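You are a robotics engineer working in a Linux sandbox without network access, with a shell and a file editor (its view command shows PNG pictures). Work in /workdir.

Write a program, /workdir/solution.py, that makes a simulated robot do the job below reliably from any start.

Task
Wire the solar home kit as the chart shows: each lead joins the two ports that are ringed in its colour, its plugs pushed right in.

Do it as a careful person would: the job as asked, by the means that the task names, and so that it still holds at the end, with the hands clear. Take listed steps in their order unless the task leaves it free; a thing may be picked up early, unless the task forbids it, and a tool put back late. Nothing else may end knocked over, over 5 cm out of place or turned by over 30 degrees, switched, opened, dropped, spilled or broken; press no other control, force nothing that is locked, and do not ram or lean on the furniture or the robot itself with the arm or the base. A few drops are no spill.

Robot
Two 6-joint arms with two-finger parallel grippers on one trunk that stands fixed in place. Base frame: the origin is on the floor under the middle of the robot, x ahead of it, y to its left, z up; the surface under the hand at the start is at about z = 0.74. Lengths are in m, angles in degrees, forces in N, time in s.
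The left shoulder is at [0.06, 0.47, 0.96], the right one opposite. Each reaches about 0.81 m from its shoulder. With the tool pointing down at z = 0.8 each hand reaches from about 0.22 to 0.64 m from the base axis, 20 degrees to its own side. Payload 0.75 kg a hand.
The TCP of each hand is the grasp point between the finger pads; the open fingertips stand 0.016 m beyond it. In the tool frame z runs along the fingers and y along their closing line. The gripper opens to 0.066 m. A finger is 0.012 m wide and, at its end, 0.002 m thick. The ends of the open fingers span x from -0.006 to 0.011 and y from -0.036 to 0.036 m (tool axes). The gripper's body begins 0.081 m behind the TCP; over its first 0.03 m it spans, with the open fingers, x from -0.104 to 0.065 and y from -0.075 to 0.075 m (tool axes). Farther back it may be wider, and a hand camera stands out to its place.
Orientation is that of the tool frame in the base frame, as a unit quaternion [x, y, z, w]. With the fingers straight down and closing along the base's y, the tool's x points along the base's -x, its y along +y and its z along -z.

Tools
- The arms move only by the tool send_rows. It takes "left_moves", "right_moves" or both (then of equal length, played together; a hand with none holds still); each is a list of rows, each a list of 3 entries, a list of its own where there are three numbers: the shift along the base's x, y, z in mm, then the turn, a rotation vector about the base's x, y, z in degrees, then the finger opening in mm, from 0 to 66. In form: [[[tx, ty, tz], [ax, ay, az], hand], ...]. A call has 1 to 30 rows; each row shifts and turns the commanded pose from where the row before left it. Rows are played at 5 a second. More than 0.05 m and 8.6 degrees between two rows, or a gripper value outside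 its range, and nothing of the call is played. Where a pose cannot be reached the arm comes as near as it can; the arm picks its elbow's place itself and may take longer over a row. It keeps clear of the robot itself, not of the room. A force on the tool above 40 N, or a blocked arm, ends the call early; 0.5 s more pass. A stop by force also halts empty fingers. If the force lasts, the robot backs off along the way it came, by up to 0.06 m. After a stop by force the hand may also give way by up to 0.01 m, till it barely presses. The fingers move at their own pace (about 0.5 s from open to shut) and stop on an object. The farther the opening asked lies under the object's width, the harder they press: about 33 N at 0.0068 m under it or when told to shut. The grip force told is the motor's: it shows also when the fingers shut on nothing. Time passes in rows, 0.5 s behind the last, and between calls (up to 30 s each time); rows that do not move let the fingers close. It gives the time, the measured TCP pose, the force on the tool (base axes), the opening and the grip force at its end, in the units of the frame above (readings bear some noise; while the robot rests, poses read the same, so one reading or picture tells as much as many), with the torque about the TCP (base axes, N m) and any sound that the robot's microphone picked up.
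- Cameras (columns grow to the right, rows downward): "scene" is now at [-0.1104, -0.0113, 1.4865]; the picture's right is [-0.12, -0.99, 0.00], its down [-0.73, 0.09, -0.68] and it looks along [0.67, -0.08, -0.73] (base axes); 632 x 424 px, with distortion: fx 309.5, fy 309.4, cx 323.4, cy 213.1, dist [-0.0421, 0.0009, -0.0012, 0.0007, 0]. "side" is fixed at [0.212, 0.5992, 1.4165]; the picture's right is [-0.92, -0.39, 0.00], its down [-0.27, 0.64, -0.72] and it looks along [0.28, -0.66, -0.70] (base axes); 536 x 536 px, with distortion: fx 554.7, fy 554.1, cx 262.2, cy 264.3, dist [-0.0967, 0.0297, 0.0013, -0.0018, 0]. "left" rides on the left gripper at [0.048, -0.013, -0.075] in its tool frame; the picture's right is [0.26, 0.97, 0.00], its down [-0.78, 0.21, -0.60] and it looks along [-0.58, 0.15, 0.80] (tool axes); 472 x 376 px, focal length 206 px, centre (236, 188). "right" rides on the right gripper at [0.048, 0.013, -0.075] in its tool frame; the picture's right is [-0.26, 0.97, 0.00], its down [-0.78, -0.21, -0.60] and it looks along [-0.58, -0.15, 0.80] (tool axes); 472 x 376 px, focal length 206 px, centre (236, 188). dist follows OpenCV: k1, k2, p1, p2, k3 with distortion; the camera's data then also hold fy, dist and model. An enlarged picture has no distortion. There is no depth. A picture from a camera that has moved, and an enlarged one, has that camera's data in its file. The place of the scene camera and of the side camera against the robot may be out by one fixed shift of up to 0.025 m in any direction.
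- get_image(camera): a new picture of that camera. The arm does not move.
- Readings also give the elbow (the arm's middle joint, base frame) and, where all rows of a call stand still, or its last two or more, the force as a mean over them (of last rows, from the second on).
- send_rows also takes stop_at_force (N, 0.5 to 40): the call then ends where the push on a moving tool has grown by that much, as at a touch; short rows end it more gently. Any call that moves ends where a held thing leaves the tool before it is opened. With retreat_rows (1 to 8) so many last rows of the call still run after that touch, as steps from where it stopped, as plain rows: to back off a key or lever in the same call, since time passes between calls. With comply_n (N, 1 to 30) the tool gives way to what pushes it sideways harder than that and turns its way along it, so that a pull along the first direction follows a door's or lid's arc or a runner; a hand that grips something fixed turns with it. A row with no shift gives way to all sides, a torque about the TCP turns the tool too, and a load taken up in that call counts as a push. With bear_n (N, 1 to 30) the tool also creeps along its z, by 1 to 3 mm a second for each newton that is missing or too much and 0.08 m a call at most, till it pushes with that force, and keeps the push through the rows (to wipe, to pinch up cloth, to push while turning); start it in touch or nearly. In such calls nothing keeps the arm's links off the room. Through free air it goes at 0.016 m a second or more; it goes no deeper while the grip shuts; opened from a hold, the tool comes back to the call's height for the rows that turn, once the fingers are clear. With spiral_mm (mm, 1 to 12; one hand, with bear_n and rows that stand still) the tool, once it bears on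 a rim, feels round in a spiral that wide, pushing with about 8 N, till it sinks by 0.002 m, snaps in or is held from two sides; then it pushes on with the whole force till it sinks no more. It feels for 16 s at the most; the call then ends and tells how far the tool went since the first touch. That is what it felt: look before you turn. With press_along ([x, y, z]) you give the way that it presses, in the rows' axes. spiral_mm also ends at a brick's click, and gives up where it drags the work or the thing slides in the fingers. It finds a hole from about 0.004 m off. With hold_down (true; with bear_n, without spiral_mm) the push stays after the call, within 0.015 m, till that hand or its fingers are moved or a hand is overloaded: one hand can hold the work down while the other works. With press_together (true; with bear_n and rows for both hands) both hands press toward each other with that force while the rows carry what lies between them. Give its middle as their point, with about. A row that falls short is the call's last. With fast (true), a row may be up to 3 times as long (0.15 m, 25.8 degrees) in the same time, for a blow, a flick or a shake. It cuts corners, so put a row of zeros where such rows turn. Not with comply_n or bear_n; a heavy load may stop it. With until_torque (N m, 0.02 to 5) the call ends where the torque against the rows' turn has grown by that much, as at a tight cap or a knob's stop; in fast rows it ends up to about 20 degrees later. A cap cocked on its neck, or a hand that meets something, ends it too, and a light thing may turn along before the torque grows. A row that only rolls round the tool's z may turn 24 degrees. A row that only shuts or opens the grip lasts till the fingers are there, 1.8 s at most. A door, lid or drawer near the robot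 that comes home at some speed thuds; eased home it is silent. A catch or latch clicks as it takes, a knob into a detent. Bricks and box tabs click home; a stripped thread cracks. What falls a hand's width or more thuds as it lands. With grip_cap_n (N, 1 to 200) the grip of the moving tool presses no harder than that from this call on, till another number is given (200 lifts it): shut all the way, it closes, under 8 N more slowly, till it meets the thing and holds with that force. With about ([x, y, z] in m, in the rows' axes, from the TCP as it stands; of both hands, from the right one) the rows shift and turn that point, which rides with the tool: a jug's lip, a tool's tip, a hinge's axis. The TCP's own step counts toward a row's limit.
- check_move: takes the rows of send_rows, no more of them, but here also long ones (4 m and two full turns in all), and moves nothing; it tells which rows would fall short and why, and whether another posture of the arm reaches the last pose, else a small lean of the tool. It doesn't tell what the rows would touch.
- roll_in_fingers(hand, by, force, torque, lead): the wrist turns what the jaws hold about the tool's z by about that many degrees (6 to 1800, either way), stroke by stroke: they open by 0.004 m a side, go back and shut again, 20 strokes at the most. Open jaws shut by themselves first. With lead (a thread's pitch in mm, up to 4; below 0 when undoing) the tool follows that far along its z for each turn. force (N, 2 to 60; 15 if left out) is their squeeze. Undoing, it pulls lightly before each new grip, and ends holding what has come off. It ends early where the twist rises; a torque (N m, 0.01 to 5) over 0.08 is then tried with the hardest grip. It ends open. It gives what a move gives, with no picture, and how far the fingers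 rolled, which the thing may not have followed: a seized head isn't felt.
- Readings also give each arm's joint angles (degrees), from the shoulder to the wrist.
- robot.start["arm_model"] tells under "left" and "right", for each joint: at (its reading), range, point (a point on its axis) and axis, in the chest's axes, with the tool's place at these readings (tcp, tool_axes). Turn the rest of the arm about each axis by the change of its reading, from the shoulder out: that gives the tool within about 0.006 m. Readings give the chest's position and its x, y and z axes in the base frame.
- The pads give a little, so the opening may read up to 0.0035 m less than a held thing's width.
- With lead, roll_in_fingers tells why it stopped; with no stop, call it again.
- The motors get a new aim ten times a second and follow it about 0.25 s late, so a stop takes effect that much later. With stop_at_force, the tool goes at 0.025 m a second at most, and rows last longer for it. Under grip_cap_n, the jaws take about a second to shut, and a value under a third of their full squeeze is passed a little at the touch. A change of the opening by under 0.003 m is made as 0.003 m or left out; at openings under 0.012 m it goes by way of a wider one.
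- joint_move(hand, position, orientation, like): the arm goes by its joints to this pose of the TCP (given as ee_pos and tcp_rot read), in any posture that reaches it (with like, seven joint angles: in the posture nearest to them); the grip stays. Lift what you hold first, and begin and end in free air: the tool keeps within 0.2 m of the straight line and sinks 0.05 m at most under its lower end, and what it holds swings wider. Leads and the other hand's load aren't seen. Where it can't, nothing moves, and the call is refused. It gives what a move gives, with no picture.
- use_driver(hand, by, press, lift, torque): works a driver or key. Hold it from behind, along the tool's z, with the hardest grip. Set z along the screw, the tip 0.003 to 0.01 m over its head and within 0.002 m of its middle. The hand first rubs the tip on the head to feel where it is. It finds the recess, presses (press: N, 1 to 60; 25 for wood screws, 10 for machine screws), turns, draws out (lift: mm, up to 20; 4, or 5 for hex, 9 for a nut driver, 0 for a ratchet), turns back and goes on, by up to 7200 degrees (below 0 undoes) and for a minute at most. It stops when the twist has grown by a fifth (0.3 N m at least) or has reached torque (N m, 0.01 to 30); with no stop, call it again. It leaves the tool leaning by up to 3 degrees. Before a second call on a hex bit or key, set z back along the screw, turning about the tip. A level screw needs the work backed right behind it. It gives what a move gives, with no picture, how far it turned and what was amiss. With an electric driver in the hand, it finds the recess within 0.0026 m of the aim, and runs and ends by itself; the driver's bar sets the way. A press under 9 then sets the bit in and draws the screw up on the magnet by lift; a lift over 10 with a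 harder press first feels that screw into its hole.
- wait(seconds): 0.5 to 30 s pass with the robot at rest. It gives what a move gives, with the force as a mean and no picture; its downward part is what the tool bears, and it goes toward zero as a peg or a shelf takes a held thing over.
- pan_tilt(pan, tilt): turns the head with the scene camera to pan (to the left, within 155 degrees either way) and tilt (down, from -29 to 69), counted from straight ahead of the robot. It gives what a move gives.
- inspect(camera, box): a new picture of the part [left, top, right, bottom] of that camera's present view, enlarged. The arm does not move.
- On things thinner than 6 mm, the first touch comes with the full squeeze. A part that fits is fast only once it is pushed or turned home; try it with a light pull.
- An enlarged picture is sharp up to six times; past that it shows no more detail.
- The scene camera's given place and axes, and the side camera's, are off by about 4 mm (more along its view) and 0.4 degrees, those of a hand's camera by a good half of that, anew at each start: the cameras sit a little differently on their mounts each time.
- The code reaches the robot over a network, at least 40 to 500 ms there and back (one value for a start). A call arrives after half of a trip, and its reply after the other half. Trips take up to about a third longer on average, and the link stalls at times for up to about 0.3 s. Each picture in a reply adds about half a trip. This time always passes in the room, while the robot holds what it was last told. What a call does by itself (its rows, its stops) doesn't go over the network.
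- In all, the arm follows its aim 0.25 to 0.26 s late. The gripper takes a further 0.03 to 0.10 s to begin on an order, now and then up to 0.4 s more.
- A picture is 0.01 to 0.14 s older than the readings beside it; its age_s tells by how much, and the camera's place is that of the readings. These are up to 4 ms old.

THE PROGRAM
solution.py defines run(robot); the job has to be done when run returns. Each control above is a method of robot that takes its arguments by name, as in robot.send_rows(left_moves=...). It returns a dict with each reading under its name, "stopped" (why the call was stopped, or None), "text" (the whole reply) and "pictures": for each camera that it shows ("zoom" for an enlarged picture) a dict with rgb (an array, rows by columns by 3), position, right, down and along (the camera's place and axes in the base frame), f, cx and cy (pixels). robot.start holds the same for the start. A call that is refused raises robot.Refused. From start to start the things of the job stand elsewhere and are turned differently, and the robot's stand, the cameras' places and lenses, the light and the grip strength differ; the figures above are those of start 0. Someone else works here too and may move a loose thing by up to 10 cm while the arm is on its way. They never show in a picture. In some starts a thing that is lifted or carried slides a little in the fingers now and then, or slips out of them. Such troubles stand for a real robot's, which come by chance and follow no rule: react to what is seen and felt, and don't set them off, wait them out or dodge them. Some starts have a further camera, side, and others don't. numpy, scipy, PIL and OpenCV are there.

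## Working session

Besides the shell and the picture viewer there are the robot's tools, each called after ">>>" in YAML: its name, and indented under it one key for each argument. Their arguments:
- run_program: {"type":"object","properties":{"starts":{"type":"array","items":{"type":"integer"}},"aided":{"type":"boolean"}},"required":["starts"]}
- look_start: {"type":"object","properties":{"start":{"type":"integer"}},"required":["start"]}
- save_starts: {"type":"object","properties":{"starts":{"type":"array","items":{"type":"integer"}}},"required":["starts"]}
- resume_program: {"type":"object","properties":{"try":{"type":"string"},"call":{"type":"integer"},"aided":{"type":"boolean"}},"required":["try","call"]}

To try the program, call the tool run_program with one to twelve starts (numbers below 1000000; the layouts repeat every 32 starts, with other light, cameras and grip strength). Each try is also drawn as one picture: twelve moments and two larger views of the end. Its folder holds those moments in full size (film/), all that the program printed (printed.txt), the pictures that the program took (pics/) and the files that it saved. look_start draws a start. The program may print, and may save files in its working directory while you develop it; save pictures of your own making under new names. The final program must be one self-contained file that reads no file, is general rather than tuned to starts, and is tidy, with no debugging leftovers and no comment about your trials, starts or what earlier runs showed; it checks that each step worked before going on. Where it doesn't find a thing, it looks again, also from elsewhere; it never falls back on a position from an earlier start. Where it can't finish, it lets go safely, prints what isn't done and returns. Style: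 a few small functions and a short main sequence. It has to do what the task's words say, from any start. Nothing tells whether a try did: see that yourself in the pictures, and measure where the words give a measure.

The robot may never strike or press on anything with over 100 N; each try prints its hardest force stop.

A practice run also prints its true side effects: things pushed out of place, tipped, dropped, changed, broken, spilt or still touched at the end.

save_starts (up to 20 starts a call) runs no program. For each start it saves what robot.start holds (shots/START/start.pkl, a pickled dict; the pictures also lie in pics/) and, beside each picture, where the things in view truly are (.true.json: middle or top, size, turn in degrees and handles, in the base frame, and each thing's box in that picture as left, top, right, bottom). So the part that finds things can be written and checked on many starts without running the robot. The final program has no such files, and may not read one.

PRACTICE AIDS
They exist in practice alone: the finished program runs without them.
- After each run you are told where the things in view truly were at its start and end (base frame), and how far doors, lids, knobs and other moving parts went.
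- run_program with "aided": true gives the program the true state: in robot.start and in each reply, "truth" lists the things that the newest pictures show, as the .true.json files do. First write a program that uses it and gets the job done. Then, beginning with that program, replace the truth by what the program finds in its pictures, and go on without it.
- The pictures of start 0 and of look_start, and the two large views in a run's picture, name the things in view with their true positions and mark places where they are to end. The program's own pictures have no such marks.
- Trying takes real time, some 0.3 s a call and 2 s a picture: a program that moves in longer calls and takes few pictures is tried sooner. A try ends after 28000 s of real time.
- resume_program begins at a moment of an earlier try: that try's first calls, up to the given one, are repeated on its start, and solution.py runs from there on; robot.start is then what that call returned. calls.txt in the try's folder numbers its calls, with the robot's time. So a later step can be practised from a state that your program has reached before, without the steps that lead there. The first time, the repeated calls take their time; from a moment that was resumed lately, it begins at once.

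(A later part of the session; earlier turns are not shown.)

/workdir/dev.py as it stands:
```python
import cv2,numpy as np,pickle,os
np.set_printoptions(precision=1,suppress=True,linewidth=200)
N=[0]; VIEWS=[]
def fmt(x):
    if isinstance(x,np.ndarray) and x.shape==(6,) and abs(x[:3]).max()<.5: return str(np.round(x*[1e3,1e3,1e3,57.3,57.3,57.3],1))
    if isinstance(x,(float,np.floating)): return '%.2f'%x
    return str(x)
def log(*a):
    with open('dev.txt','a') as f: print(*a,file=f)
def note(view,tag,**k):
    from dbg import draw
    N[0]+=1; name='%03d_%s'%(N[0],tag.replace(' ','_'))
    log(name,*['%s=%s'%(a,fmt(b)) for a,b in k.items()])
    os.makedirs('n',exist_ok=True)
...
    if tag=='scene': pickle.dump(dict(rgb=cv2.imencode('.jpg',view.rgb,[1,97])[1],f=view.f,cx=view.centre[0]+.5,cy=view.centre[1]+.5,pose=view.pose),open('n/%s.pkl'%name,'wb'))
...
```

View /workdir/v/a.png

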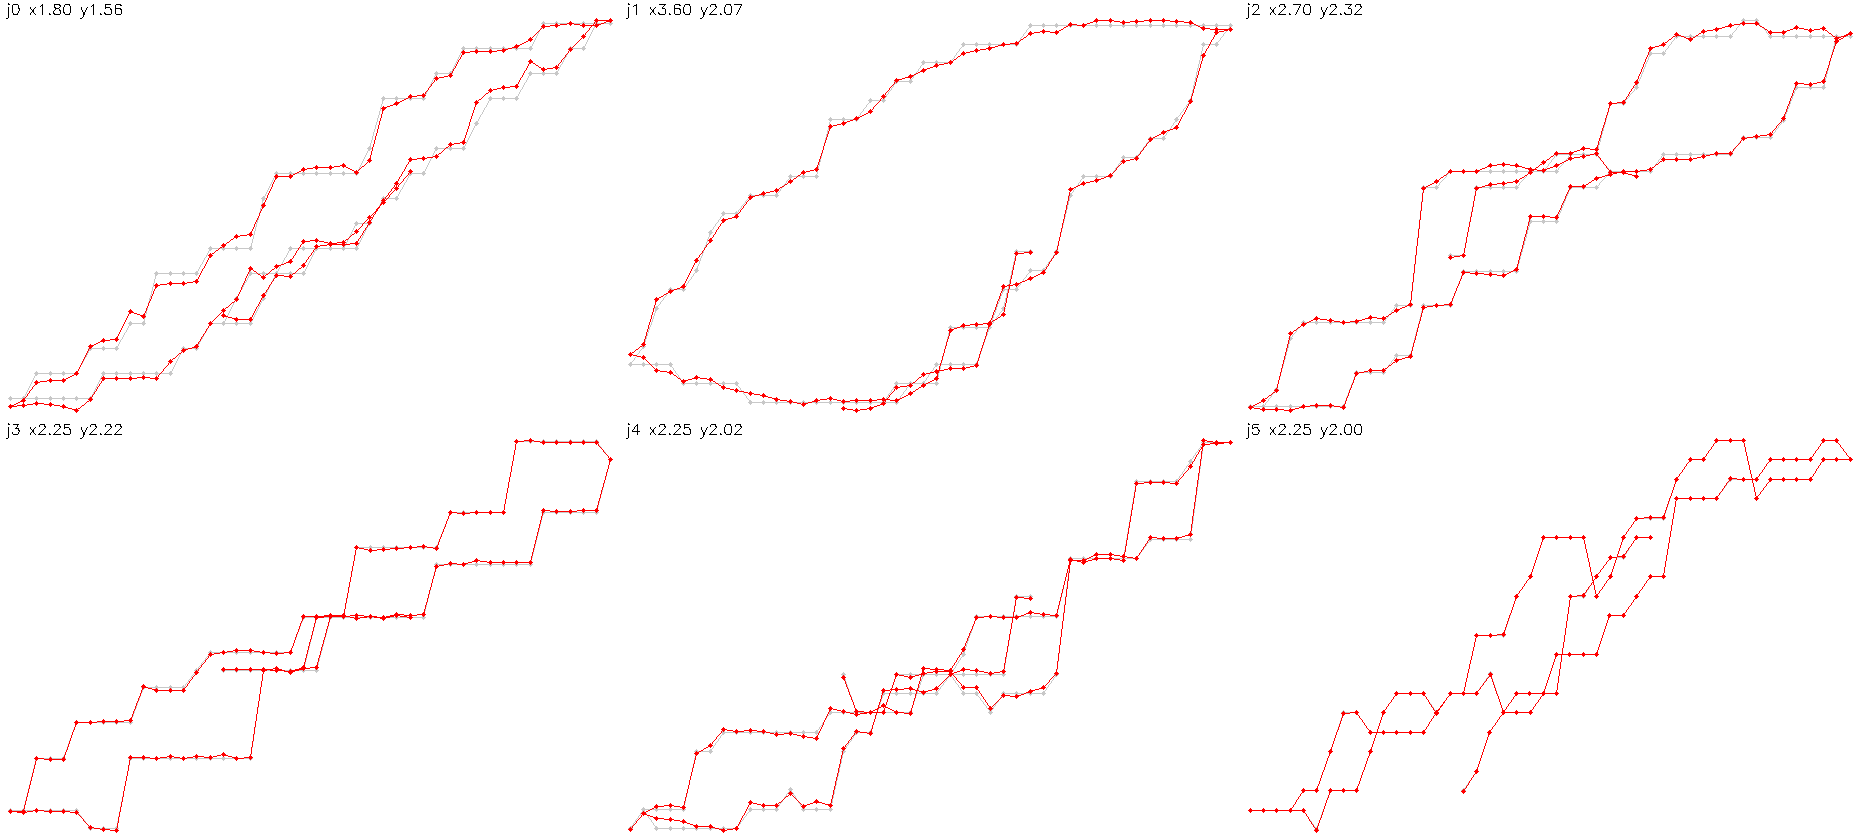

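```bash
cd /workdir && cat build.sh && wc -l core.py arm.py job.py dev.py && cat core.py
```

```text
#!/bin/bash
cd /workdir
( cat core.py; echo; echo "import sys; sys.path.insert(0,'/workdir')"; echo "from dev import *"; for f in "$@"; do grep -v '^from \(core\|arm\|job\) import' $f; echo; done ) > solution.py
python3 -m py_compile solution.py
  306 core.py
  192 arm.py
  311 job.py
   17 dev.py
  826 total
from collections import Counter
from itertools import product

import cv2
import numpy as np
from numpy.linalg import inv, norm
from scipy.ndimage import map_coordinates
from scipy.optimize import least_squares
from scipy.spatial.transform import Rotation

MM = 0.001
COLOURS = ("yellow", "red", "blue", "green", "white")
TABLE = 0.74
PORT_Z = TABLE + 30.7 * MM
LYING_Z = TABLE + 6 * MM
PITCH = 33 * MM
RING = (10 * MM, 13.1 * MM)
BODY, PIN, HEIGHT, CORNER = 28 * MM, 10 * MM, 12 * MM, 3 * MM
RELIEF = (4.2 * MM, 2.7 * MM)
ROUND = np.linspace(0, 2 * np.pi, 40, endpoint=False) + 0.05
WIDTH = {colour: (16 if colour == "white" else 13) * MM for colour in COLOURS}


# ---------------------------------------------------------------- geometry

def frame(pos=(0, 0, 0), yaw=0, pitch=0, roll=0):
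    pose = np.eye(4)
    pose[:3, :3] = Rotation.from_euler("ZYX", [yaw, pitch, roll], degrees=True).as_matrix()
    pose[:3, 3] = pos
    return pose


NOSE = frame((BODY / 2 + PIN, 0, 0))


def screw(motion):
    pose = np.eye(4)
    pose[:3, :3] = cv2.Rodrigues(np.array(motion[3:], float))[0]
    pose[:3, 3] = motion[:3]
    return pose


def unscrew(pose):
    return np.r_[pose[:3, 3], Rotation.from_matrix(pose[:3, :3]).as_rotvec()]


def gap(pose, goal):
    """Shift and turn (base axes) that lead from pose to goal."""
    return np.r_[goal[:3, 3] - pose[:3, 3], Rotation.from_matrix(goal[:3, :3] @ pose[:3, :3].T).as_rotvec()]


def apply(pose, points):
    return points @ pose[:3, :3].T + pose[:3, 3]


def unit(vectors):
    return vectors / norm(vectors, axis=-1, keepdims=True)


def heading(pose):
    return np.degrees(np.arctan2(pose[1, 0], pose[0, 0]))


def raised(pose, height):
    return frame((0, 0, height)) @ pose


# ---------------------------------------------------------------- outlines
# An outline is a list of (colour, points, normals) in the thing's own frame, as seen from an eye.

def edge(eye, start, end, outward, count):
    points = np.linspace(start, end, count)
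    normals = unit(np.cross(np.subtract(end, start), points - eye))
    return points, normals * np.sign(normals @ outward)[:, None]


def joined(colour, edges):
    return colour, np.concatenate([e[0] for e in edges]), np.concatenate([e[1] for e in edges])


def plug_outline(colour):
    """The rounded body, less what its strain relief hides, and the strain relief."""
    core = np.array([BODY, WIDTH[colour], HEIGHT]) / 2 - CORNER

    def outline(eye):
        edges = []
        for i, j, k in ((0, 1, 2), (1, 2, 0), (2, 0, 1)):
            for a, b in ((1, 1), (1, -1), (-1, 1), (-1, -1)):
                if (eye[j] * a > core[j]) != (eye[k] * b > core[k]):
                    side = np.eye(3)[j] * a + np.eye(3)[k] * b
                    half = np.eye(3)[i] * core[i]
                    points, normals = edge(eye, side * core - half, side * core + half, side, 24 if i == 0 else 12)
                    edges.append((points + CORNER * normals, normals))
        first = unit(np.cross([1, 0, 0], eye))
        normals = np.c_[np.cos(ROUND), np.sin(ROUND)] @ [first, np.cross(unit(eye), first)]
        rays = unit(np.sign(normals) * core - eye)
        normals = unit(normals - rays * (rays * normals).sum(1, keepdims=True))
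        edges.append((np.sign(normals) * core + CORNER * normals, normals))
        _, points, normals = joined(colour, edges)
        hidden = (normals[:, 0] < -0.4) & (abs(points @ first) < RELIEF[0] + 0.5 * MM)
        edges = [(points[~hidden], normals[~hidden])]
        for side in (first, -first):
            start, end = [[-BODY / 2 - back * MM, 0, 0] + side * np.interp(back, (0, 10), RELIEF) for back in (5, 9)]
            edges.append(edge(eye, start, end, side, 6))
        return [joined(colour, edges)]
    return outline


def ring_outline(places):
    """Rings in the plane x = 0; places maps each colour to its y."""
    radial = np.c_[0 * ROUND, np.cos(ROUND), np.sin(ROUND)]

    def outline(eye):
        parts = []
        for colour, y in places.items():
            edges = []
            for radius, sign in zip(RING, (-1, 1)):
                points = radial * radius + [0, y, 0]
                normals = unit(np.cross(np.cross([1, 0, 0], radial), points - eye))
                edges.append((points, normals * sign * np.sign((normals * radial).sum(1))[:, None]))
            parts.append(joined("flat " + colour, edges))
        return parts
    return outline


def finger_outline(opening):
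    def outline(eye):
        edges = []
        for s in (-1, 1):
            rear, front = np.array([[4.85 * MM, s * opening / 2, 0], [-4.85 * MM, s * opening / 2, 0]])
            outer = rear + [0, s * 1.8 * MM, 0]
            edges += [edge(eye, rear, front, [0, -s, 0], 20),
                      edge(eye, outer, outer + np.array([1.9, s * 4.7, -10]) * MM, [1, 0, 0], 20),
                      edge(eye, front, front + np.array([-2, 0, -10]) * MM, [0, -s, 0], 20)]
        return [joined("black", edges)]
    return outline


BOX_PLACES = {colour: (2 - k) * PITCH for k, colour in enumerate(COLOURS)}


# ---------------------------------------------------------------- pictures

def camera_pose(picture):
    pose = frame(picture["position"])
    pose[:3, :3] = Rotation.from_matrix(np.c_[picture["right"], picture["down"], picture["along"]]).as_matrix()
    return pose


def likeness(rgb, paint):
    """A map that steps up by about one from the background to that paint. Shade counts only for "flat" paints."""
    colour, flat = paint.split()[-1], paint.startswith("flat")
    r, g, b = cv2.GaussianBlur(rgb.astype(np.float32), (0, 0), 0.8).transpose(2, 0, 1)
    top = np.maximum(np.maximum(r, g), b)
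    if colour == "white":
        least = np.minimum(np.minimum(r, g), b)
        return least / 120 if flat else 0.9 * np.log(least + 20)
    if colour == "black":
        return -np.log(top + 20)
    excess = {"red": lambda: (r - g - 2 * np.maximum(0, g - b)) / 0.55,
              "blue": lambda: (b - (np.maximum(r, g) + r) / 2) / 0.45,
              "green": lambda: (g - np.maximum(r, b)) / 0.4,
              "yellow": lambda: (np.minimum(r, g) - b - 3 * np.maximum(0, 0.78 * r - g)) / 0.55}[colour]()
    return np.maximum(excess / (120 if flat else top + 40), 0)


class View:
    """An undistorted picture with the pose of its camera."""

    def __init__(self, picture, pose):
        self.rgb, self.f, self.pose = picture["rgb"], picture["f"], pose
        self.centre = np.array([picture["cx"], picture["cy"]]) - 0.5
        self.maps = {}

    def project(self, points):
        seen = apply(inv(self.pose), points)
        return seen[..., :2] / seen[..., 2:] * self.f + self.centre

    def sample(self, colour, points):
        if colour not in self.maps:
            self.maps[colour] = likeness(self.rgb, colour)
        pixels = self.project(points)
        return map_coordinates(self.maps[colour], [pixels[..., 1], pixels[..., 0]], order=1, cval=np.nan)

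    def eye(self, pose):
        return apply(inv(pose), self.pose[:3, 3])

    def contrast(self, colour, points, offsets):
        return np.nan_to_num(self.sample(colour, points - offsets) - self.sample(colour, points + offsets))

    def search(self, outline, poses, shifts, blur=1.5 * MM):
        """Of all poses with all shifts (base axes), the one whose outline shows best, and its score."""
        best = (-np.inf, None)
        for pose in poses:
            steps = [self.contrast(colour, apply(pose, points[::2]) + shifts[:, None],
                                   normals[::2] @ pose[:3, :3].T * blur)
                     for colour, points, normals in outline(self.eye(pose))]
            scores = np.clip(np.concatenate(steps, 1) / 0.4, -1, 1).mean(1)
            if scores.max() > best[0]:
                best = (scores.max(), frame(shifts[scores.argmax()]) @ pose)
        return best[1], best[0]

    def across(self, pose, reach, step):
        """A grid of shifts at right angles to the line of sight."""
        ray = unit(pose[:3, 3] - self.pose[:3, 3])
        first = unit(np.cross(ray, self.pose[:3, 0]))
        return grid(reach, step)[:, :2] @ np.array([first, np.cross(ray, first)])

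    def edges(self, part, pose, reach, pixel):
        """How far the picture's edges lie from the outline's points along their normals; NaN where none is."""
        colour, points, normals = part
        steps = np.arange(-reach - pixel, reach + 1.01 * pixel, pixel / 2)
        normals = (normals @ pose[:3, :3].T)[:, None]
        drop = self.contrast(colour, apply(pose, points)[:, None] + normals * steps[:, None],
                             normals * max(1.2 * pixel, 0.25 * MM))
        before, middle, after = drop[:, :-2], drop[:, 1:-1], drop[:, 2:]
        peaks = (middle >= before) & (middle > after) & (middle > 0.1)
        merit = peaks * np.sqrt(abs(middle)) * (1 - 0.5 * (steps[1:-1] / steps[-1]) ** 2)
        at = np.arange(len(points)), merit.argmax(1)
        fine = pixel / 4 * (after - before)[at] / np.maximum((2 * middle - before - after)[at], 1e-6)
        return np.where(peaks[at], steps[1:-1][at[1]] + fine, np.nan)

    def fit(self, outline, pose, sigma, reaches=(2, 1.5, 1, 0.7, 0.5), prior=None):
        """Draws the outline onto the picture's edges. Gives the pose and the share of the outline that is seen.

        sigma tells how far the pose may lie from the prior: three shifts in mm, three turns in degrees, own axes.
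        """
        prior, swell = pose if prior is None else prior, 0
        pixel = norm(self.eye(pose)) / self.f
        firmness = np.diag(np.r_[np.multiply(sigma[:3], MM), np.radians(sigma[3:]), pixel / 4] ** -2)
        for reach in np.multiply(reaches, MM):
            parts = [(colour, points + swell * normals, normals) for colour, points, normals in outline(self.eye(pose))]
            offsets = np.concatenate([self.edges(part, pose, reach, pixel) for part in parts])
            found = np.isfinite(offsets)
            slopes = np.concatenate([np.c_[n, np.cross(p, n), np.ones(len(p))] for _, p, n in parts])[found]
            pull, motion = firmness @ np.r_[unscrew(inv(pose) @ prior), -swell], np.zeros(7)
            for width in np.array([1, 0.7, 0.5, 0.35, 0.25]) * reach + pixel / 4:
                misses = offsets[found] - slopes @ motion
                weighted = slopes.T / ((1 + (misses / width) ** 2) * (0.3 * MM + pixel / 2)) ** 2
                motion = np.linalg.solve(weighted @ slopes + firmness, weighted @ offsets[found] + pull)
            self.last = (pose, parts, offsets, found, abs(misses) < 0.25 * MM + pixel / 2, swell)
            pose, swell = pose @ screw(motion[:6]), swell + motion[6]
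        return pose, np.sum(abs(misses) < 0.25 * MM + pixel / 2) / len(offsets)


def grid(reach, step):
    ticks = np.arange(-round(reach / step), round(reach / step) + 1) * step
    return np.array([(x, y, 0) for x in ticks for y in ticks])


def stitch(tiles):
    """One picture from enlarged pictures of the same camera."""
    f = tiles[0]["f"]
    corners = np.array([(np.array([[0, 0], t["rgb"].shape[1::-1]]) - [t["cx"], t["cy"]]) * f / t["f"] for t in tiles])
    low, high = corners[:, 0].min(0), corners[:, 1].max(0)
    size = tuple((high - low).astype(int))
    rgb = np.zeros((size[1], size[0], 3), np.uint8)
    for tile, corner in zip(tiles, corners):
        scale = f / tile["f"]
        warp = np.c_[np.eye(2) * scale, corner[0] - low + (scale - 1) / 2]
        cv2.warpAffine(tile["rgb"], warp, size, rgb, borderMode=cv2.BORDER_TRANSPARENT)
    return dict(tiles[0], rgb=rgb, cx=-low[0], cy=-low[1])


def plan_view(view, colour, centre, half, z):
    """The colour's map on a level plane, one cell to a millimetre, and the cells' places."""
    x, y = np.meshgrid(*[c + np.arange(-h, h, MM) for c, h in zip(centre, half)], indexing="ij")
    places = np.stack([x, y, np.full_like(x, z)], -1)
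    values = view.sample(colour, places).astype(np.float32)
    return np.nan_to_num(values - np.nanmedian(values)), places


def summits(values, places, floor, count):
    tops = (values == cv2.dilate(values, np.ones((21, 21)))) & (values > floor)
    return places[tops][np.argsort(-values[tops])[:count]]


def disc(size):
    return cv2.getStructuringElement(cv2.MORPH_ELLIPSE, (size, size))


def find_rings(view, colour, centre):
    values, places = plan_view(view, "flat " + colour, centre, (0.25, 0.6), PORT_Z)
    hollows = cv2.GaussianBlur(cv2.morphologyEx(values, cv2.MORPH_BLACKHAT, disc(23)), (0, 0), 4)
    outline, rings = ring_outline({colour: 0}), []
    for place in summits(hollows, places, 0.15, 25):
        pose, score = view.search(outline, [frame(place, yaw) for yaw in range(-60, 61, 15)], grid(4 * MM, MM))
        if score > 0.35:
            pose, seen = view.fit(outline, pose, (5, 5, 0.01, 0.01, 0.01, 15))
            if seen > 0.65 and all(norm(gap(pose, other)[:3]) > 0.02 for _, other in rings):
                rings.append((seen + score, pose))
    return [pose for _, pose in sorted(rings, key=lambda ring: -ring[0])[:2]]


def find_plugs(view, colour, centre, allowed):
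    """The plugs of that colour that lie on the table, best seen first."""
    values, places = plan_view(view, colour, centre, (0.25, 0.6), LYING_Z)
    blobs = cv2.morphologyEx(cv2.morphologyEx(values, cv2.MORPH_TOPHAT, disc(31)), cv2.MORPH_OPEN, disc(7))
    outline, plugs = plug_outline(colour), []
    for place in summits(cv2.GaussianBlur(blobs, (0, 0), 5) * allowed(places), places, 0.12, 12):
        pose, score = view.search(outline, [frame(place, yaw) for yaw in range(0, 360, 10)], grid(6 * MM, 1.5 * MM))
        if score > 0.4:
            pose, seen = view.fit(outline, pose, (5, 5, 0.01, 3, 3, 10))
            if seen > 0.4 and all(norm(gap(pose, other)[:3]) > 0.012 for _, other in plugs):
                plugs.append((seen + score, pose))
    return sorted(plugs, key=lambda plug: -plug[0])
```

```bash
cd /workdir && cat arm.py dev.py
```

```text
from core import *


# ---------------------------------------------------------------- arms

JOINTS = [0, 1, 3, 4, 5, 6]
LOWEST = np.array([-168, -98, 22, -168, 14, -168])
HIGHEST = np.array([168, 66, 170, 168, 118, 168])
PLAY = np.array([0.12, 0.8, 0.38, 0.15, 0.15, 0.15])
STIFFNESS = np.array([70, 260, 350, 58, 122, 16])
BENT = np.array([50, 30, 70, 0, 80, 0])
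TIP = frame((1 * MM, 0, 16 * MM))


class Trouble(Exception):
    """A step has not worked."""


def pointing(tilt):
    """The fingers' orientation when they point down and, by tilt, along x."""
    return frame(pitch=180 - tilt)


class Hand:
    """One arm. Its poses are those of the point between the fingertips, in the scene camera's world."""

    def __init__(self, robot, side):
        model, chest = robot.start["arm_model"][side], np.array(robot.start["chest position"])
        self.robot, self.side, self.reply = robot, side, robot.start
        self.zero = np.array(model["at"])[JOINTS]
        self.pivots, self.axes = np.array(model["point"])[JOINTS] + chest, unit(np.array(model["axis"])[JOINTS])
        self.home = frame(model["tcp"] + chest)
        self.home[:3, :3] = Rotation.from_matrix(np.transpose(model["tool_axes"])).as_matrix()
        self.errors, self.lag, self.drift = np.zeros(9), np.zeros(6), np.zeros(6)
        self.aim, self.opening = self.joints, 66
        self.lens = robot.start["pictures"][side]
        self.mount = inv(self.tip(self.joints)) @ camera_pose(self.lens)

    def read(self, name):
        return self.reply[f"{self.side}_{name}"]

    @property
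    def joints(self):
        return np.array(self.read("joint angles"))[JOINTS]

    @property
    def pose(self):
        return self.tip(self.joints)

    def chain(self, joints):
        """The tool's pose by the arm's model, with the pivots and axes of the joints."""
        pose, pivots, axes = np.eye(4), [], []
        for pivot, axis, angle in zip(self.pivots, self.axes, np.radians(joints - self.zero)):
            pivots.append(apply(pose, pivot))
            axes.append(pose[:3, :3] @ axis)
            turn = screw(np.r_[0, 0, 0, axis * angle])
            turn[:3, 3] = pivot - apply(turn, pivot)
            pose = pose @ turn
        return pose @ self.home, np.array(pivots), np.array(axes)

    def tip(self, joints):
        pose = self.chain(joints + self.errors[:6])[0] @ TIP
        pose[:3, 3] += self.errors[6:] * MM
        return pose

    def solve(self, goal, joints=BENT):
        """The joint angles that reach the goal within their limits, or None."""
        tool = frame(-self.errors[6:] * MM) @ goal @ inv(TIP)
        joints = joints + self.errors[:6]
        for _ in range(40):
            pose, pivots, axes = self.chain(joints)
            miss = gap(pose, tool)
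            if abs(miss).max() < 1e-5:
                joints = joints - self.errors[:6]
                if joints[4] < 0:
                    joints = joints * [1, 1, 1, 1, -1, 1] + [0, 0, 0, 180, -2 * self.errors[4], 180]
                joints = (joints + 180) % 360 - 180
                return joints if ((LOWEST < joints) & (joints < HIGHEST)).all() else None
            slopes = np.c_[np.cross(axes, pose[:3, 3] - pivots), axes]
            step = np.degrees(np.linalg.solve(slopes @ slopes.T + 1e-6 * np.eye(6), slopes @ miss))
            joints = joints + step * min(1, 30 / abs(step).max())
        return None

    def route(self, goal, stride):
        """Joint angles along a straight line to the goal, the turn being shared out evenly over the joints."""
        start, end = self.joints, self.solve(goal)
        if end is None:
            raise Trouble(f"the {self.side} hand does not reach its goal")
        line = self.pose[:3, 3], goal[:3, 3]
        count = int(max(norm(line[1] - line[0]) / stride, norm(end - start) / 8)) + 1
        for share in np.arange(1, count + 1) / count:
            even = start + share * (end - start)
            pose = self.tip(even)
            pose[:3, 3] = line[0] + share * (line[1] - line[0])
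            straight = self.solve(pose, even)
            yield straight if straight is not None and abs(straight - even).max() < 40 else even

    def send(self, aims, **options):
        rows = []
        for aim in aims:
            step = gap(self.chain(self.aim)[0], self.chain(aim)[0])
            parts = int(max(norm(step[:3]) / 0.045, np.degrees(norm(step[3:])) / 8)) + 1
            rows += [[list(step[:3] / MM / parts), list(np.degrees(step[3:]) / parts), self.opening]] * parts
            self.aim = aim
        for first in range(0, len(rows), 30):
            self.reply = self.robot.send_rows(**{f"{self.side}_moves": rows[first:first + 30]}, **options)
            if self.reply["stopped"]:
                log("STOP", self.reply["stopped"])
                self.aim = self.joints
                return False
        return True

    def move(self, goal, stride=0.03):
        """Goes to the goal, leading each joint by its lag and by its friction in the way that it turns."""
        aims, before = [], self.joints
        for joints in self.route(goal, stride):
            self.drift = np.where(abs(joints - before) > 0.04, np.sign(joints - before), self.drift)
            aims.append(joints + self.lag + self.drift * PLAY)
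            before = joints
        if not self.send(aims + aims[-1:]):
            raise Trouble(self.reply["stopped"])
        self.lag = self.aim - self.joints - self.drift * PLAY

    def bend(self, point, force):
        """How far the soft joints must be led for the hand to push with that force at that point."""
        _, pivots, axes = self.chain(self.joints)
        return np.degrees(np.cross(axes, point - pivots) @ force / STIFFNESS)

    def grip(self, opening):
        self.opening = opening
        self.send([self.aim] * 3)

    def look(self, point, radius):
        """An enlarged view of all that lies within radius of the point."""
        camera = self.pose @ self.mount
        return View(enlarge(self.robot, self.side, self.lens, apply(inv(camera), point), radius), camera)


def enlarge(robot, camera, lens, point, radius):
    """An enlarged picture round a point that is given in the camera's own axes."""
    size = np.array(lens["rgb"].shape[1::-1])
    half = size / 2 * np.clip(2 * radius * lens["f"] / point[2] / size[1], 1 / 6, 1)
    middle = np.clip(point[:2] / point[2] * lens["f"] + [lens["cx"], lens["cy"]], half, size - half)
    box = [round(edge) for edge in np.r_[middle - half, middle + half]]
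    return robot.inspect(camera=camera, box=box)["pictures"]["zoom"]


def find_fingers(hand):
    """Measures where the camera sits against the fingertips."""
    tip, outline = hand.pose, finger_outline(hand.read("opening"))
    view = hand.look(tip[:3, 3], 0.032)
    found = view.search(outline, [tip], view.across(tip, 9 * MM, 0.7 * MM), MM)[0]
    found, seen = view.fit(outline, found, (3, 3, 3, 0.3, 0.3, 0.3), prior=tip)
    note(view, "fingers", seen=seen, at=unscrew(inv(tip) @ found))
    return seen, inv(found) @ view.pose


def sight_box(hand, box):
    """The pose of the hand's camera, as the power box's rings tell it, or None."""
    view, outline = hand.look(box[:3, 3], 0.11), ring_outline(BOX_PLACES)
    found = view.search(ring_outline({"blue": 0}), [box], view.across(box, 0.06, 2 * MM))[0]
    ray = unit(found[:3, 3] - view.pose[:3, 3])
    rolled = [found @ screw(np.r_[0, 0, 0, ray @ found[:3, :3] * roll]) for roll in np.radians(np.arange(-9, 10, 1.5))]
    found = view.search(outline, rolled, np.arange(-0.04, 0.04, 4 * MM)[:, None] * ray)[0]
    found, seen = view.fit(outline, found, (30, 30, 30, 10, 10, 10), (3, 3, 2, 2, 1.5, 1, 0.7))
    note(view, "box", seen=seen, at=gap(box, found))
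    return box @ inv(found) @ view.pose if seen > 0.55 else None


def calibrate(hand, box):
    """Finds the camera's mount and the errors of the joints' readings from views of the power box."""
    sightings, mounts, inward = [], [], -1 if hand.side == "left" else 1

    def misses(errors):
        hand.errors = errors
        gaps = np.array([gap(hand.tip(joints), camera @ inv(hand.mount)) for joints, camera in sightings])
        return np.r_[np.ravel(gaps * np.repeat([1 / MM, 170], 3)), errors * np.repeat([0.5, 0.1, 0.5], [6, 2, 1])]

    hand.opening = 44
    for yaw, tilt, lean in ((15, 35, 10), (40, 40, 0), (-30, 45, 10), (10, 20, 20), (-10, 55, 15), (0, 30, -15),
                            (50, 20, 15), (25, 50, 25), (60, 45, -10)):
        goal = box @ frame((-0.02, 0, 0), yaw * inward, 0, -lean * inward) @ pointing(tilt) @ frame((0, 0, -0.12))
        if len(sightings) < 5 and hand.solve(goal) is not None:
            hand.move(goal)
            mounts += [find_fingers(hand)]
            hand.mount = max(mounts, key=lambda mount: mount[0])[1]
            camera = sight_box(hand, box)
            if camera is not None:
                sightings.append((hand.joints, camera))
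                hand.errors = least_squares(misses, hand.errors, loss="soft_l1", f_scale=2).x
    log("errors", hand.errors, abs(misses(hand.errors)[:-9]).max())
    return len(sightings) >= 3
import cv2,numpy as np,pickle,os
np.set_printoptions(precision=1,suppress=True,linewidth=200)
N=[0]; VIEWS=[]
def fmt(x):
    if isinstance(x,np.ndarray) and x.shape==(6,) and abs(x[:3]).max()<.5: return str(np.round(x*[1e3,1e3,1e3,57.3,57.3,57.3],1))
    if isinstance(x,(float,np.floating)): return '%.2f'%x
    return str(x)
def log(*a):
    with open('dev.txt','a') as f: print(*a,file=f)
def note(view,tag,**k):
    from dbg import draw
    N[0]+=1; name='%03d_%s'%(N[0],tag.replace(' ','_'))
    log(name,*['%s=%s'%(a,fmt(b)) for a,b in k.items()])
    os.makedirs('n',exist_ok=True)
    cv2.imwrite('n/%s.jpg'%name,draw(view) if hasattr(view,'last') and tag!='scene' else view.rgb[...,::-1])
    if tag=='scene': pickle.dump(dict(rgb=cv2.imencode('.jpg',view.rgb,[1,97])[1],f=view.f,cx=view.centre[0]+.5,cy=view.centre[1]+.5,pose=view.pose),open('n/%s.pkl'%name,'wb'))
    if tag!='scene': pickle.dump(dict(rgb=view.rgb,f=view.f,cx=view.centre[0]+.5,cy=view.centre[1]+.5,pose=view.pose,k=k,last=getattr(view,'last',[None])[0]),open('n/%s.pkl'%name,'wb'))
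```

```bash
cd /workdir && cat job.py
```

```text
from core import *
from arm import *


# ---------------------------------------------------------------- the scene

# Blocks behind each device's port, in mm: front, back, half width, height.
BLOCKS = {"box": [(0, 60, 89, 61), (95, 300, 900, 400)],
          "yellow": [(0, 65, 54, 66), (25, 65, 54, 90)],
          "red": [(0, 50, 47, 64)],
          "blue": [(0, 50, 27, 58), (6, 42, 17, 97)],
          "green": [(0, 50, 27, 58), (6, 42, 17, 97)],
          "white": [(0, 50, 29, 58)]}
DECK_X, DECK_Z = 0.16, 0.9


def park(hand):
    hand.move(frame((0.22, 0.52 if hand.side == "left" else -0.52, 1.0)) @ pointing(0), 0.04)


def photograph(robot):
    """A sharp picture of the whole table top from the head."""
    lens = robot.get_image(camera="scene")["pictures"]["scene"]
    middle = apply(inv(camera_pose(lens)), np.array([0.4, 0, TABLE]))
    step = np.array(lens["rgb"].shape[1::-1]) / 1450 * middle[2]
    tiles = [enlarge(robot, "scene", lens, middle + np.r_[step * [i, j] * 0.96, 0], step[1] / 2)
             for i in (-1, 0, 1) for j in (-0.5, 0.5)]
    picture = stitch(tiles)
    return View(picture, camera_pose(picture))


class Kit:
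    """The ports as the head camera sees them, x pointing into each, and the plugs in its last picture."""

    def __init__(self, robot):
        self.robot = robot
        robot.pan_tilt(pan=0, tilt=52)
        view = photograph(robot)
        rings = {colour: find_rings(view, colour, (0.45, 0)) for colour in COLOURS}
        middle = min(rings["blue"], key=lambda blue: min(norm(gap(blue, red)[:3]) for red in rings["red"]))
        box, seen = view.fit(ring_outline(BOX_PLACES), middle, (30, 30, 30, 0.4, 0.4, 10), (3, 3, 2, 1.5, 1, 0.7, 0.5))
        view.pose = self.camera = raised(view.pose, PORT_Z - box[2, 3])
        self.box = frame(np.r_[box[:2, 3], PORT_Z], heading(box))
        self.ports, self.devices = {}, {"box": self.box}
        for colour in COLOURS:
            inner = self.box @ frame((0, BOX_PLACES[colour], 0))
            outer = max(find_rings(view, colour, (0.45, 0)), key=lambda ring: norm(gap(ring, inner)[:3]))
            self.devices[colour] = outer
            self.ports[colour, 1], self.ports[colour, -1] = sorted((inner, outer), key=lambda port: -port[1, 3])
        self.seated = set()

    def room(self, points):
        """How far each point is from the devices, the chart and the robot's deck."""
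        distances = [norm(np.maximum(points[..., ::2] - [DECK_X, DECK_Z], 0), axis=-1)]
        for name, blocks in BLOCKS.items():
            x, y, _ = np.moveaxis(apply(inv(self.devices[name]), points), -1, 0)
            for front, back, half, height in np.multiply(blocks, MM):
                beyond = np.array([np.maximum(front - x, x - back), abs(y) - half, points[..., 2] - TABLE - height])
                distances.append(norm(np.maximum(beyond, 0), axis=0) + np.minimum(beyond.max(0), 0))
        return np.min(distances, 0)

    def in_front(self, points):
        return np.all([apply(inv(device), points)[..., 0] < 0 for device in self.devices.values()], 0)

    def survey(self):
        view = photograph(self.robot)
        view.pose = self.camera
        self.loose = {}
        for colour in COLOURS:
            empty = [key for key in self.ports if key[0] == colour and key not in self.seated]
            homes = [self.ports[key] @ frame((-BODY / 2, 0, 0)) for key in self.seated if key[0] == colour]
            taken = [view.project(home[:3, 3]) for home in homes]
            plugs = find_plugs(view, colour, (0.45, 0), self.in_front) if empty else []
            plugs = [(merit, plug) for merit, plug in plugs if all(norm(view.project(plug[:3, 3]) - t) > 25 for t in taken)]
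            self.loose[colour] = plugs[:len(empty)]
        log("loose", {c: [(round(m, 1), round(p[0, 3] * 1e3), round(p[1, 3] * 1e3), round(heading(p))) for m, p in l] for c, l in self.loose.items()})
        note(view, "scene")


# ---------------------------------------------------------------- planning

def hand_points(opening):
    """Points on the fingers, the rail, the camera and the housing, in the fingertips' frame."""
    rows = [(5 + 0.33 * up, opening / 2 + min(2 + 0.47 * up, 25), up) for up in (0, 15, 30, 45, 60, 80)]
    fingers = [(x * i, y * j, -up) for x, y, up in rows for i in (-1, 1) for j in (-1, 0, 1)]
    rail = product((-25, 25), np.linspace(-75, 75, 7), (-97, -127))
    camera = product((40, 65), (-25, 25), (-80, -105))
    housing = product((-104, -60, 30), (-25, 25), (-115, -165))
    return np.array([*fingers, *rail, *camera, *housing]) * MM


def level(pose):
    return frame(pose[:3, 3], heading(pose))


def grasp(tilt, lean=0):
    """The fingertips' pose in the frame of a plug."""
    return frame((2 * MM, 0, -3 * MM), roll=lean) @ pointing(tilt)


def strain(kit, hand, poses, opening):
    """How near these poses bring the arm to its limits and the hand to other things; infinite if too near."""
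    room = min(kit.room(apply(pose, hand_points(opening))).min() for pose in poses)
    if room < 2 * MM:
        return np.inf
    joints = [BENT]
    for pose in poses:
        joints.append(hand.solve(pose, joints[-1]))
        if joints[-1] is None:
            return np.inf
    slack = np.minimum(joints[1:] - LOWEST, HIGHEST - joints[1:]).min()
    return max(0, 10 - slack) / 3 + max(0, 10 - room / MM) / 4


def best_lean(leans, cost):
    best = (np.inf, 0)
    for lean in leans:
        if abs(lean) / 10 < best[0]:
            best = min(best, (abs(lean) / 10 + cost(lean), lean))
    return best


def plan(kit, hands, key, plug):
    """The easiest way to take the plug to the port: (cost, hand, tilt, lean on the table, lean at the port)."""
    colour, port, ways = key[0], kit.ports[key], []
    opening = WIDTH[colour] / MM + 9

    def at_plug(lean):
        hold = level(plug) @ grasp(tilt, lean)
        return 2 * abs(lean) / 10 + strain(kit, hand, [hold, hold @ frame((0, 0, -0.05)), raised(hold, 0.05)], opening)

    def at_port(lean):
        hold = port @ frame((-BODY / 2, 0, 0), roll=lean) @ grasp(tilt)
        poses = [hold, hold @ frame((0, 0, -0.04)), frame(port[:3, :3] @ [-0.05, 0, 0.03]) @ hold]
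        return strain(kit, hand, poses, opening)

    for hand, tilt in product(hands, (20, 30, 40, 10)):
        taking, first = best_lean((0, 8, -8, 16, -16), at_plug)
        if taking < np.inf:
            giving, second = best_lean((0,) if colour == "white" else (0, 8, -8, 16, -16, 24, -24), at_port)
            ways.append((abs(tilt - 24) / 10 + taking + giving, hand, tilt, first, second))
    return min(ways, key=lambda way: way[0], default=(np.inf,))


def choose(kit, hands, failures):
    """The next plug and port: a lead that is begun comes first, then the one nearest to the devices."""
    jobs = []
    for key in set(kit.ports) - kit.seated:
        plugs = [plug for _, plug in kit.loose[key[0]]]
        for plug in plugs:
            wrong_end = any((other[1, 3] - plug[1, 3]) * key[1] > 0 for other in plugs)
            distance = np.mean([kit.box[0, 3] - other[0, 3] for other in plugs]) * ((key[0], -key[1]) not in kit.seated)
            jobs.append((100 * distance + 15 * wrong_end + 8 * failures[key], key, plug))
    best = (np.inf,)
    for cost, key, plug in sorted(jobs, key=lambda job: job[:2]):
        if cost < best[0]:
            way = plan(kit, hands, key, plug)
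            if cost + way[0] < best[0]:
                best = (cost + way[0], key, plug, *way[1:])
    return best[1:]


# ---------------------------------------------------------------- plugging

def sight_plug(hand, colour, guess, reach):
    """The pose of a plug that is not held, as the hand's camera sees it."""
    view, outline = hand.look(guess[:3, 3], reach + 0.03), plug_outline(colour)
    turned = [guess @ frame(yaw=yaw) for yaw in range(-16, 17, 4)]
    found, score = view.search(outline, turned, grid(reach, 1.2 * MM))
    found, seen = view.fit(outline, found, (10, 10, 3, 5, 5, 10))
    note(view, "plug", score=score, seen=seen, at=unscrew(inv(guess) @ found), z=found[2, 3] * 1e3)
    if seen < 0.45:
        raise Trouble(f"the {colour} plug is not where it was")
    return found


def sight_held(hand, colour, held):
    """The plug's pose in the fingertips' frame, and the view."""
    guess, outline = hand.pose @ held, plug_outline(colour)
    view = hand.look(apply(guess, np.array([0.012, 0, 0])), 0.036)
    pitched = [guess @ frame(pitch=pitch) for pitch in range(-15, 16, 3)]
    found, score = view.search(outline, pitched, grid(4 * MM, 0.7 * MM)[:, [0, 2, 1]] @ guess[:3, :3].T, 0.7 * MM)
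    found, seen = view.fit(outline, found, (3, 0.5, 1.5, 0.5, 5, 1), (1.5, 1, 0.7, 0.5, 0.5), guess)
    note(view, "held", score=score, seen=seen, at=unscrew(inv(guess) @ found))
    if seen < 0.4:
        raise Trouble(f"the {colour} plug is not seen in the fingers")
    return inv(hand.pose) @ found, view


def sight_port(view, colour, guess, reach):
    outline = ring_outline({colour: 0})
    found, score = view.search(outline, [guess], view.across(guess, reach, 0.7 * MM), MM)
    found, seen = view.fit(outline, found, (3, 3, 3, 0.01, 0.2, 0.2), (1.5, 1, 0.7, 0.5), guess)
    note(view, "port", score=score, seen=seen, at=unscrew(inv(guess) @ found))
    return found if seen > 0.2 else guess


def pick(hand, colour, plug, tilt, lean):
    """Takes the plug off the table. Gives its pose in the fingertips' frame."""
    width, hold = WIDTH[colour], grasp(tilt, lean)
    hand.opening = width / MM + 20
    hover = level(plug) @ hold @ frame((0, 0, -0.05))
    if hand.solve(raised(hover, 0.07)) is not None:
        hand.move(raised(hover, 0.07), 0.04)
    hand.move(hover)
    plug = sight_plug(hand, colour, plug, 0.015)
    hand.opening = width / MM + 9
    for back in (0.025, 0.013):
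        hand.move(level(plug) @ hold @ frame((0, 0, -back)))
        plug = sight_plug(hand, colour, plug, 0.004)
    for _ in range(2):
        hand.move(level(plug) @ hold, 0.006)
        miss = unscrew(inv(level(plug) @ hold) @ hand.pose)
        log("  down", fmt(miss), hand.read("contact_force"))
        if norm(miss[:3]) < 1.5 * MM:
            break
    hand.grip(0)
    log("  shut", hand.read("opening"), hand.read("grasp_force"))
    if not width - 3 * MM < hand.read("opening") < width + 0.7 * MM:
        raise Trouble(f"the fingers have not closed on the {colour} plug alone")
    held = inv(hand.pose) @ plug
    held = frame((held[0, 3], 0, held[2, 3])) @ inv(pointing(tilt))
    hand.move(raised(hand.pose, 0.05), 0.02)
    return sight_held(hand, colour, held)[0]


def line_up(hand, colour, held, port, lean, distances):
    """Brings the pin in front of the hole by sight. Gives the poses of the plug in the hand and of the port."""
    for distance in distances:
        hand.move(port @ frame((-distance * MM, 0, 0), roll=lean) @ inv(held @ NOSE), 0.01)
        held, view = sight_held(hand, colour, held)
        port = sight_port(view, colour, port, 0.006 if distance > 10 else 0.002)
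        miss = unscrew(inv(port @ frame(roll=lean)) @ hand.pose @ held @ NOSE)
        log("  gap", distance, fmt(miss))
        if distance < 4 and norm(miss[1:3]) < 0.7 * MM and norm(miss[3:]) < np.radians(2):
            break
    return held, port


def push(hand, nose, port):
    """Pushes along the port's axis, harder and harder, while the hand is kept on it. True when the plug snaps in."""
    lead, snapped = hand.aim - hand.joints, False
    for force in range(0, 33, 3):
        depth = (inv(port) @ hand.pose @ nose)[0, 3]
        here, ahead = [hand.solve(port @ frame((depth + step, 0, 0)) @ inv(nose), hand.joints) for step in (0, MM / 2)]
        if ahead is None or here is None or (force > 12 and depth < 1.5 * MM):
            break
        lead += 0.6 * (here - hand.joints)
        going = hand.send([ahead + lead + hand.bend((hand.pose @ nose)[:3, 3], port[:3, 0] * force)] * 2)
        snapped = "snap" in hand.reply["text"]
        log("  push", force, fmt(unscrew(inv(port) @ hand.pose @ nose)), hand.read("contact_force"), snapped)
        if snapped or not going:
            break
    hand.drift[:] = 0
    hand.send([hand.joints + hand.lag] * 2)
    return snapped


def plug_in(hand, colour, held, port, lean):
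    hand.move(port @ frame((-0.04, 0, 0.03), roll=lean) @ inv(held @ NOSE), 0.02)
    held = sight_held(hand, colour, held)[0]
    for distances in ((24, 14, 7, 3, 2.5, 2, 2), (8, 5, 3, 2.5, 2, 2), (8, 5, 3, 2.5, 2, 2)):
        held, port = line_up(hand, colour, held, port, lean, distances)
        if push(hand, held @ NOSE, port @ frame(roll=lean)):
            return port
    raise Trouble(f"the {colour} plug does not go in")


def withdraw(hand, opening):
    hand.grip(opening)
    for step in (frame((0, 0, -0.02)), frame((0, 0, -0.02))):
        if hand.solve(hand.pose @ step) is not None:
            hand.move(hand.pose @ step, 0.01)


def leave(hand):
    if hand.pose[2, 3] < TABLE + 0.12:
        for back in (0.02, 0.05, 0.1):
            clear = frame((-back, 0, TABLE + 0.14 - hand.pose[2, 3])) @ hand.pose
            if hand.solve(clear) is not None:
                hand.move(clear)
                break
    park(hand)


def run(robot):
    hands = [Hand(robot, side) for side in ("left", "right")]
    for hand in hands:
        park(hand)
    kit, failures = Kit(robot), Counter()
    for hand in hands:
        calibrate(hand, kit.box)
        park(hand)
    for _ in range(16):
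        kit.survey()
        job = choose(kit, hands, failures)
        if not job:
            break
        key, plug, hand, tilt, first, second = job
        log("JOB", key, hand.side, tilt, first, second, "t", hand.reply["time_s"])
        try:
            held = pick(hand, key[0], plug, tilt, first)
            plug_in(hand, key[0], held, kit.ports[key], second)
            kit.seated.add(key)
        except Trouble as trouble:
            failures[key] += 1
            log("TROUBLE", trouble)
            print(trouble)
        withdraw(hand, WIDTH[key[0]] / MM + 9)
        leave(hand)
    print("not done:", set(kit.ports) - kit.seated)
```

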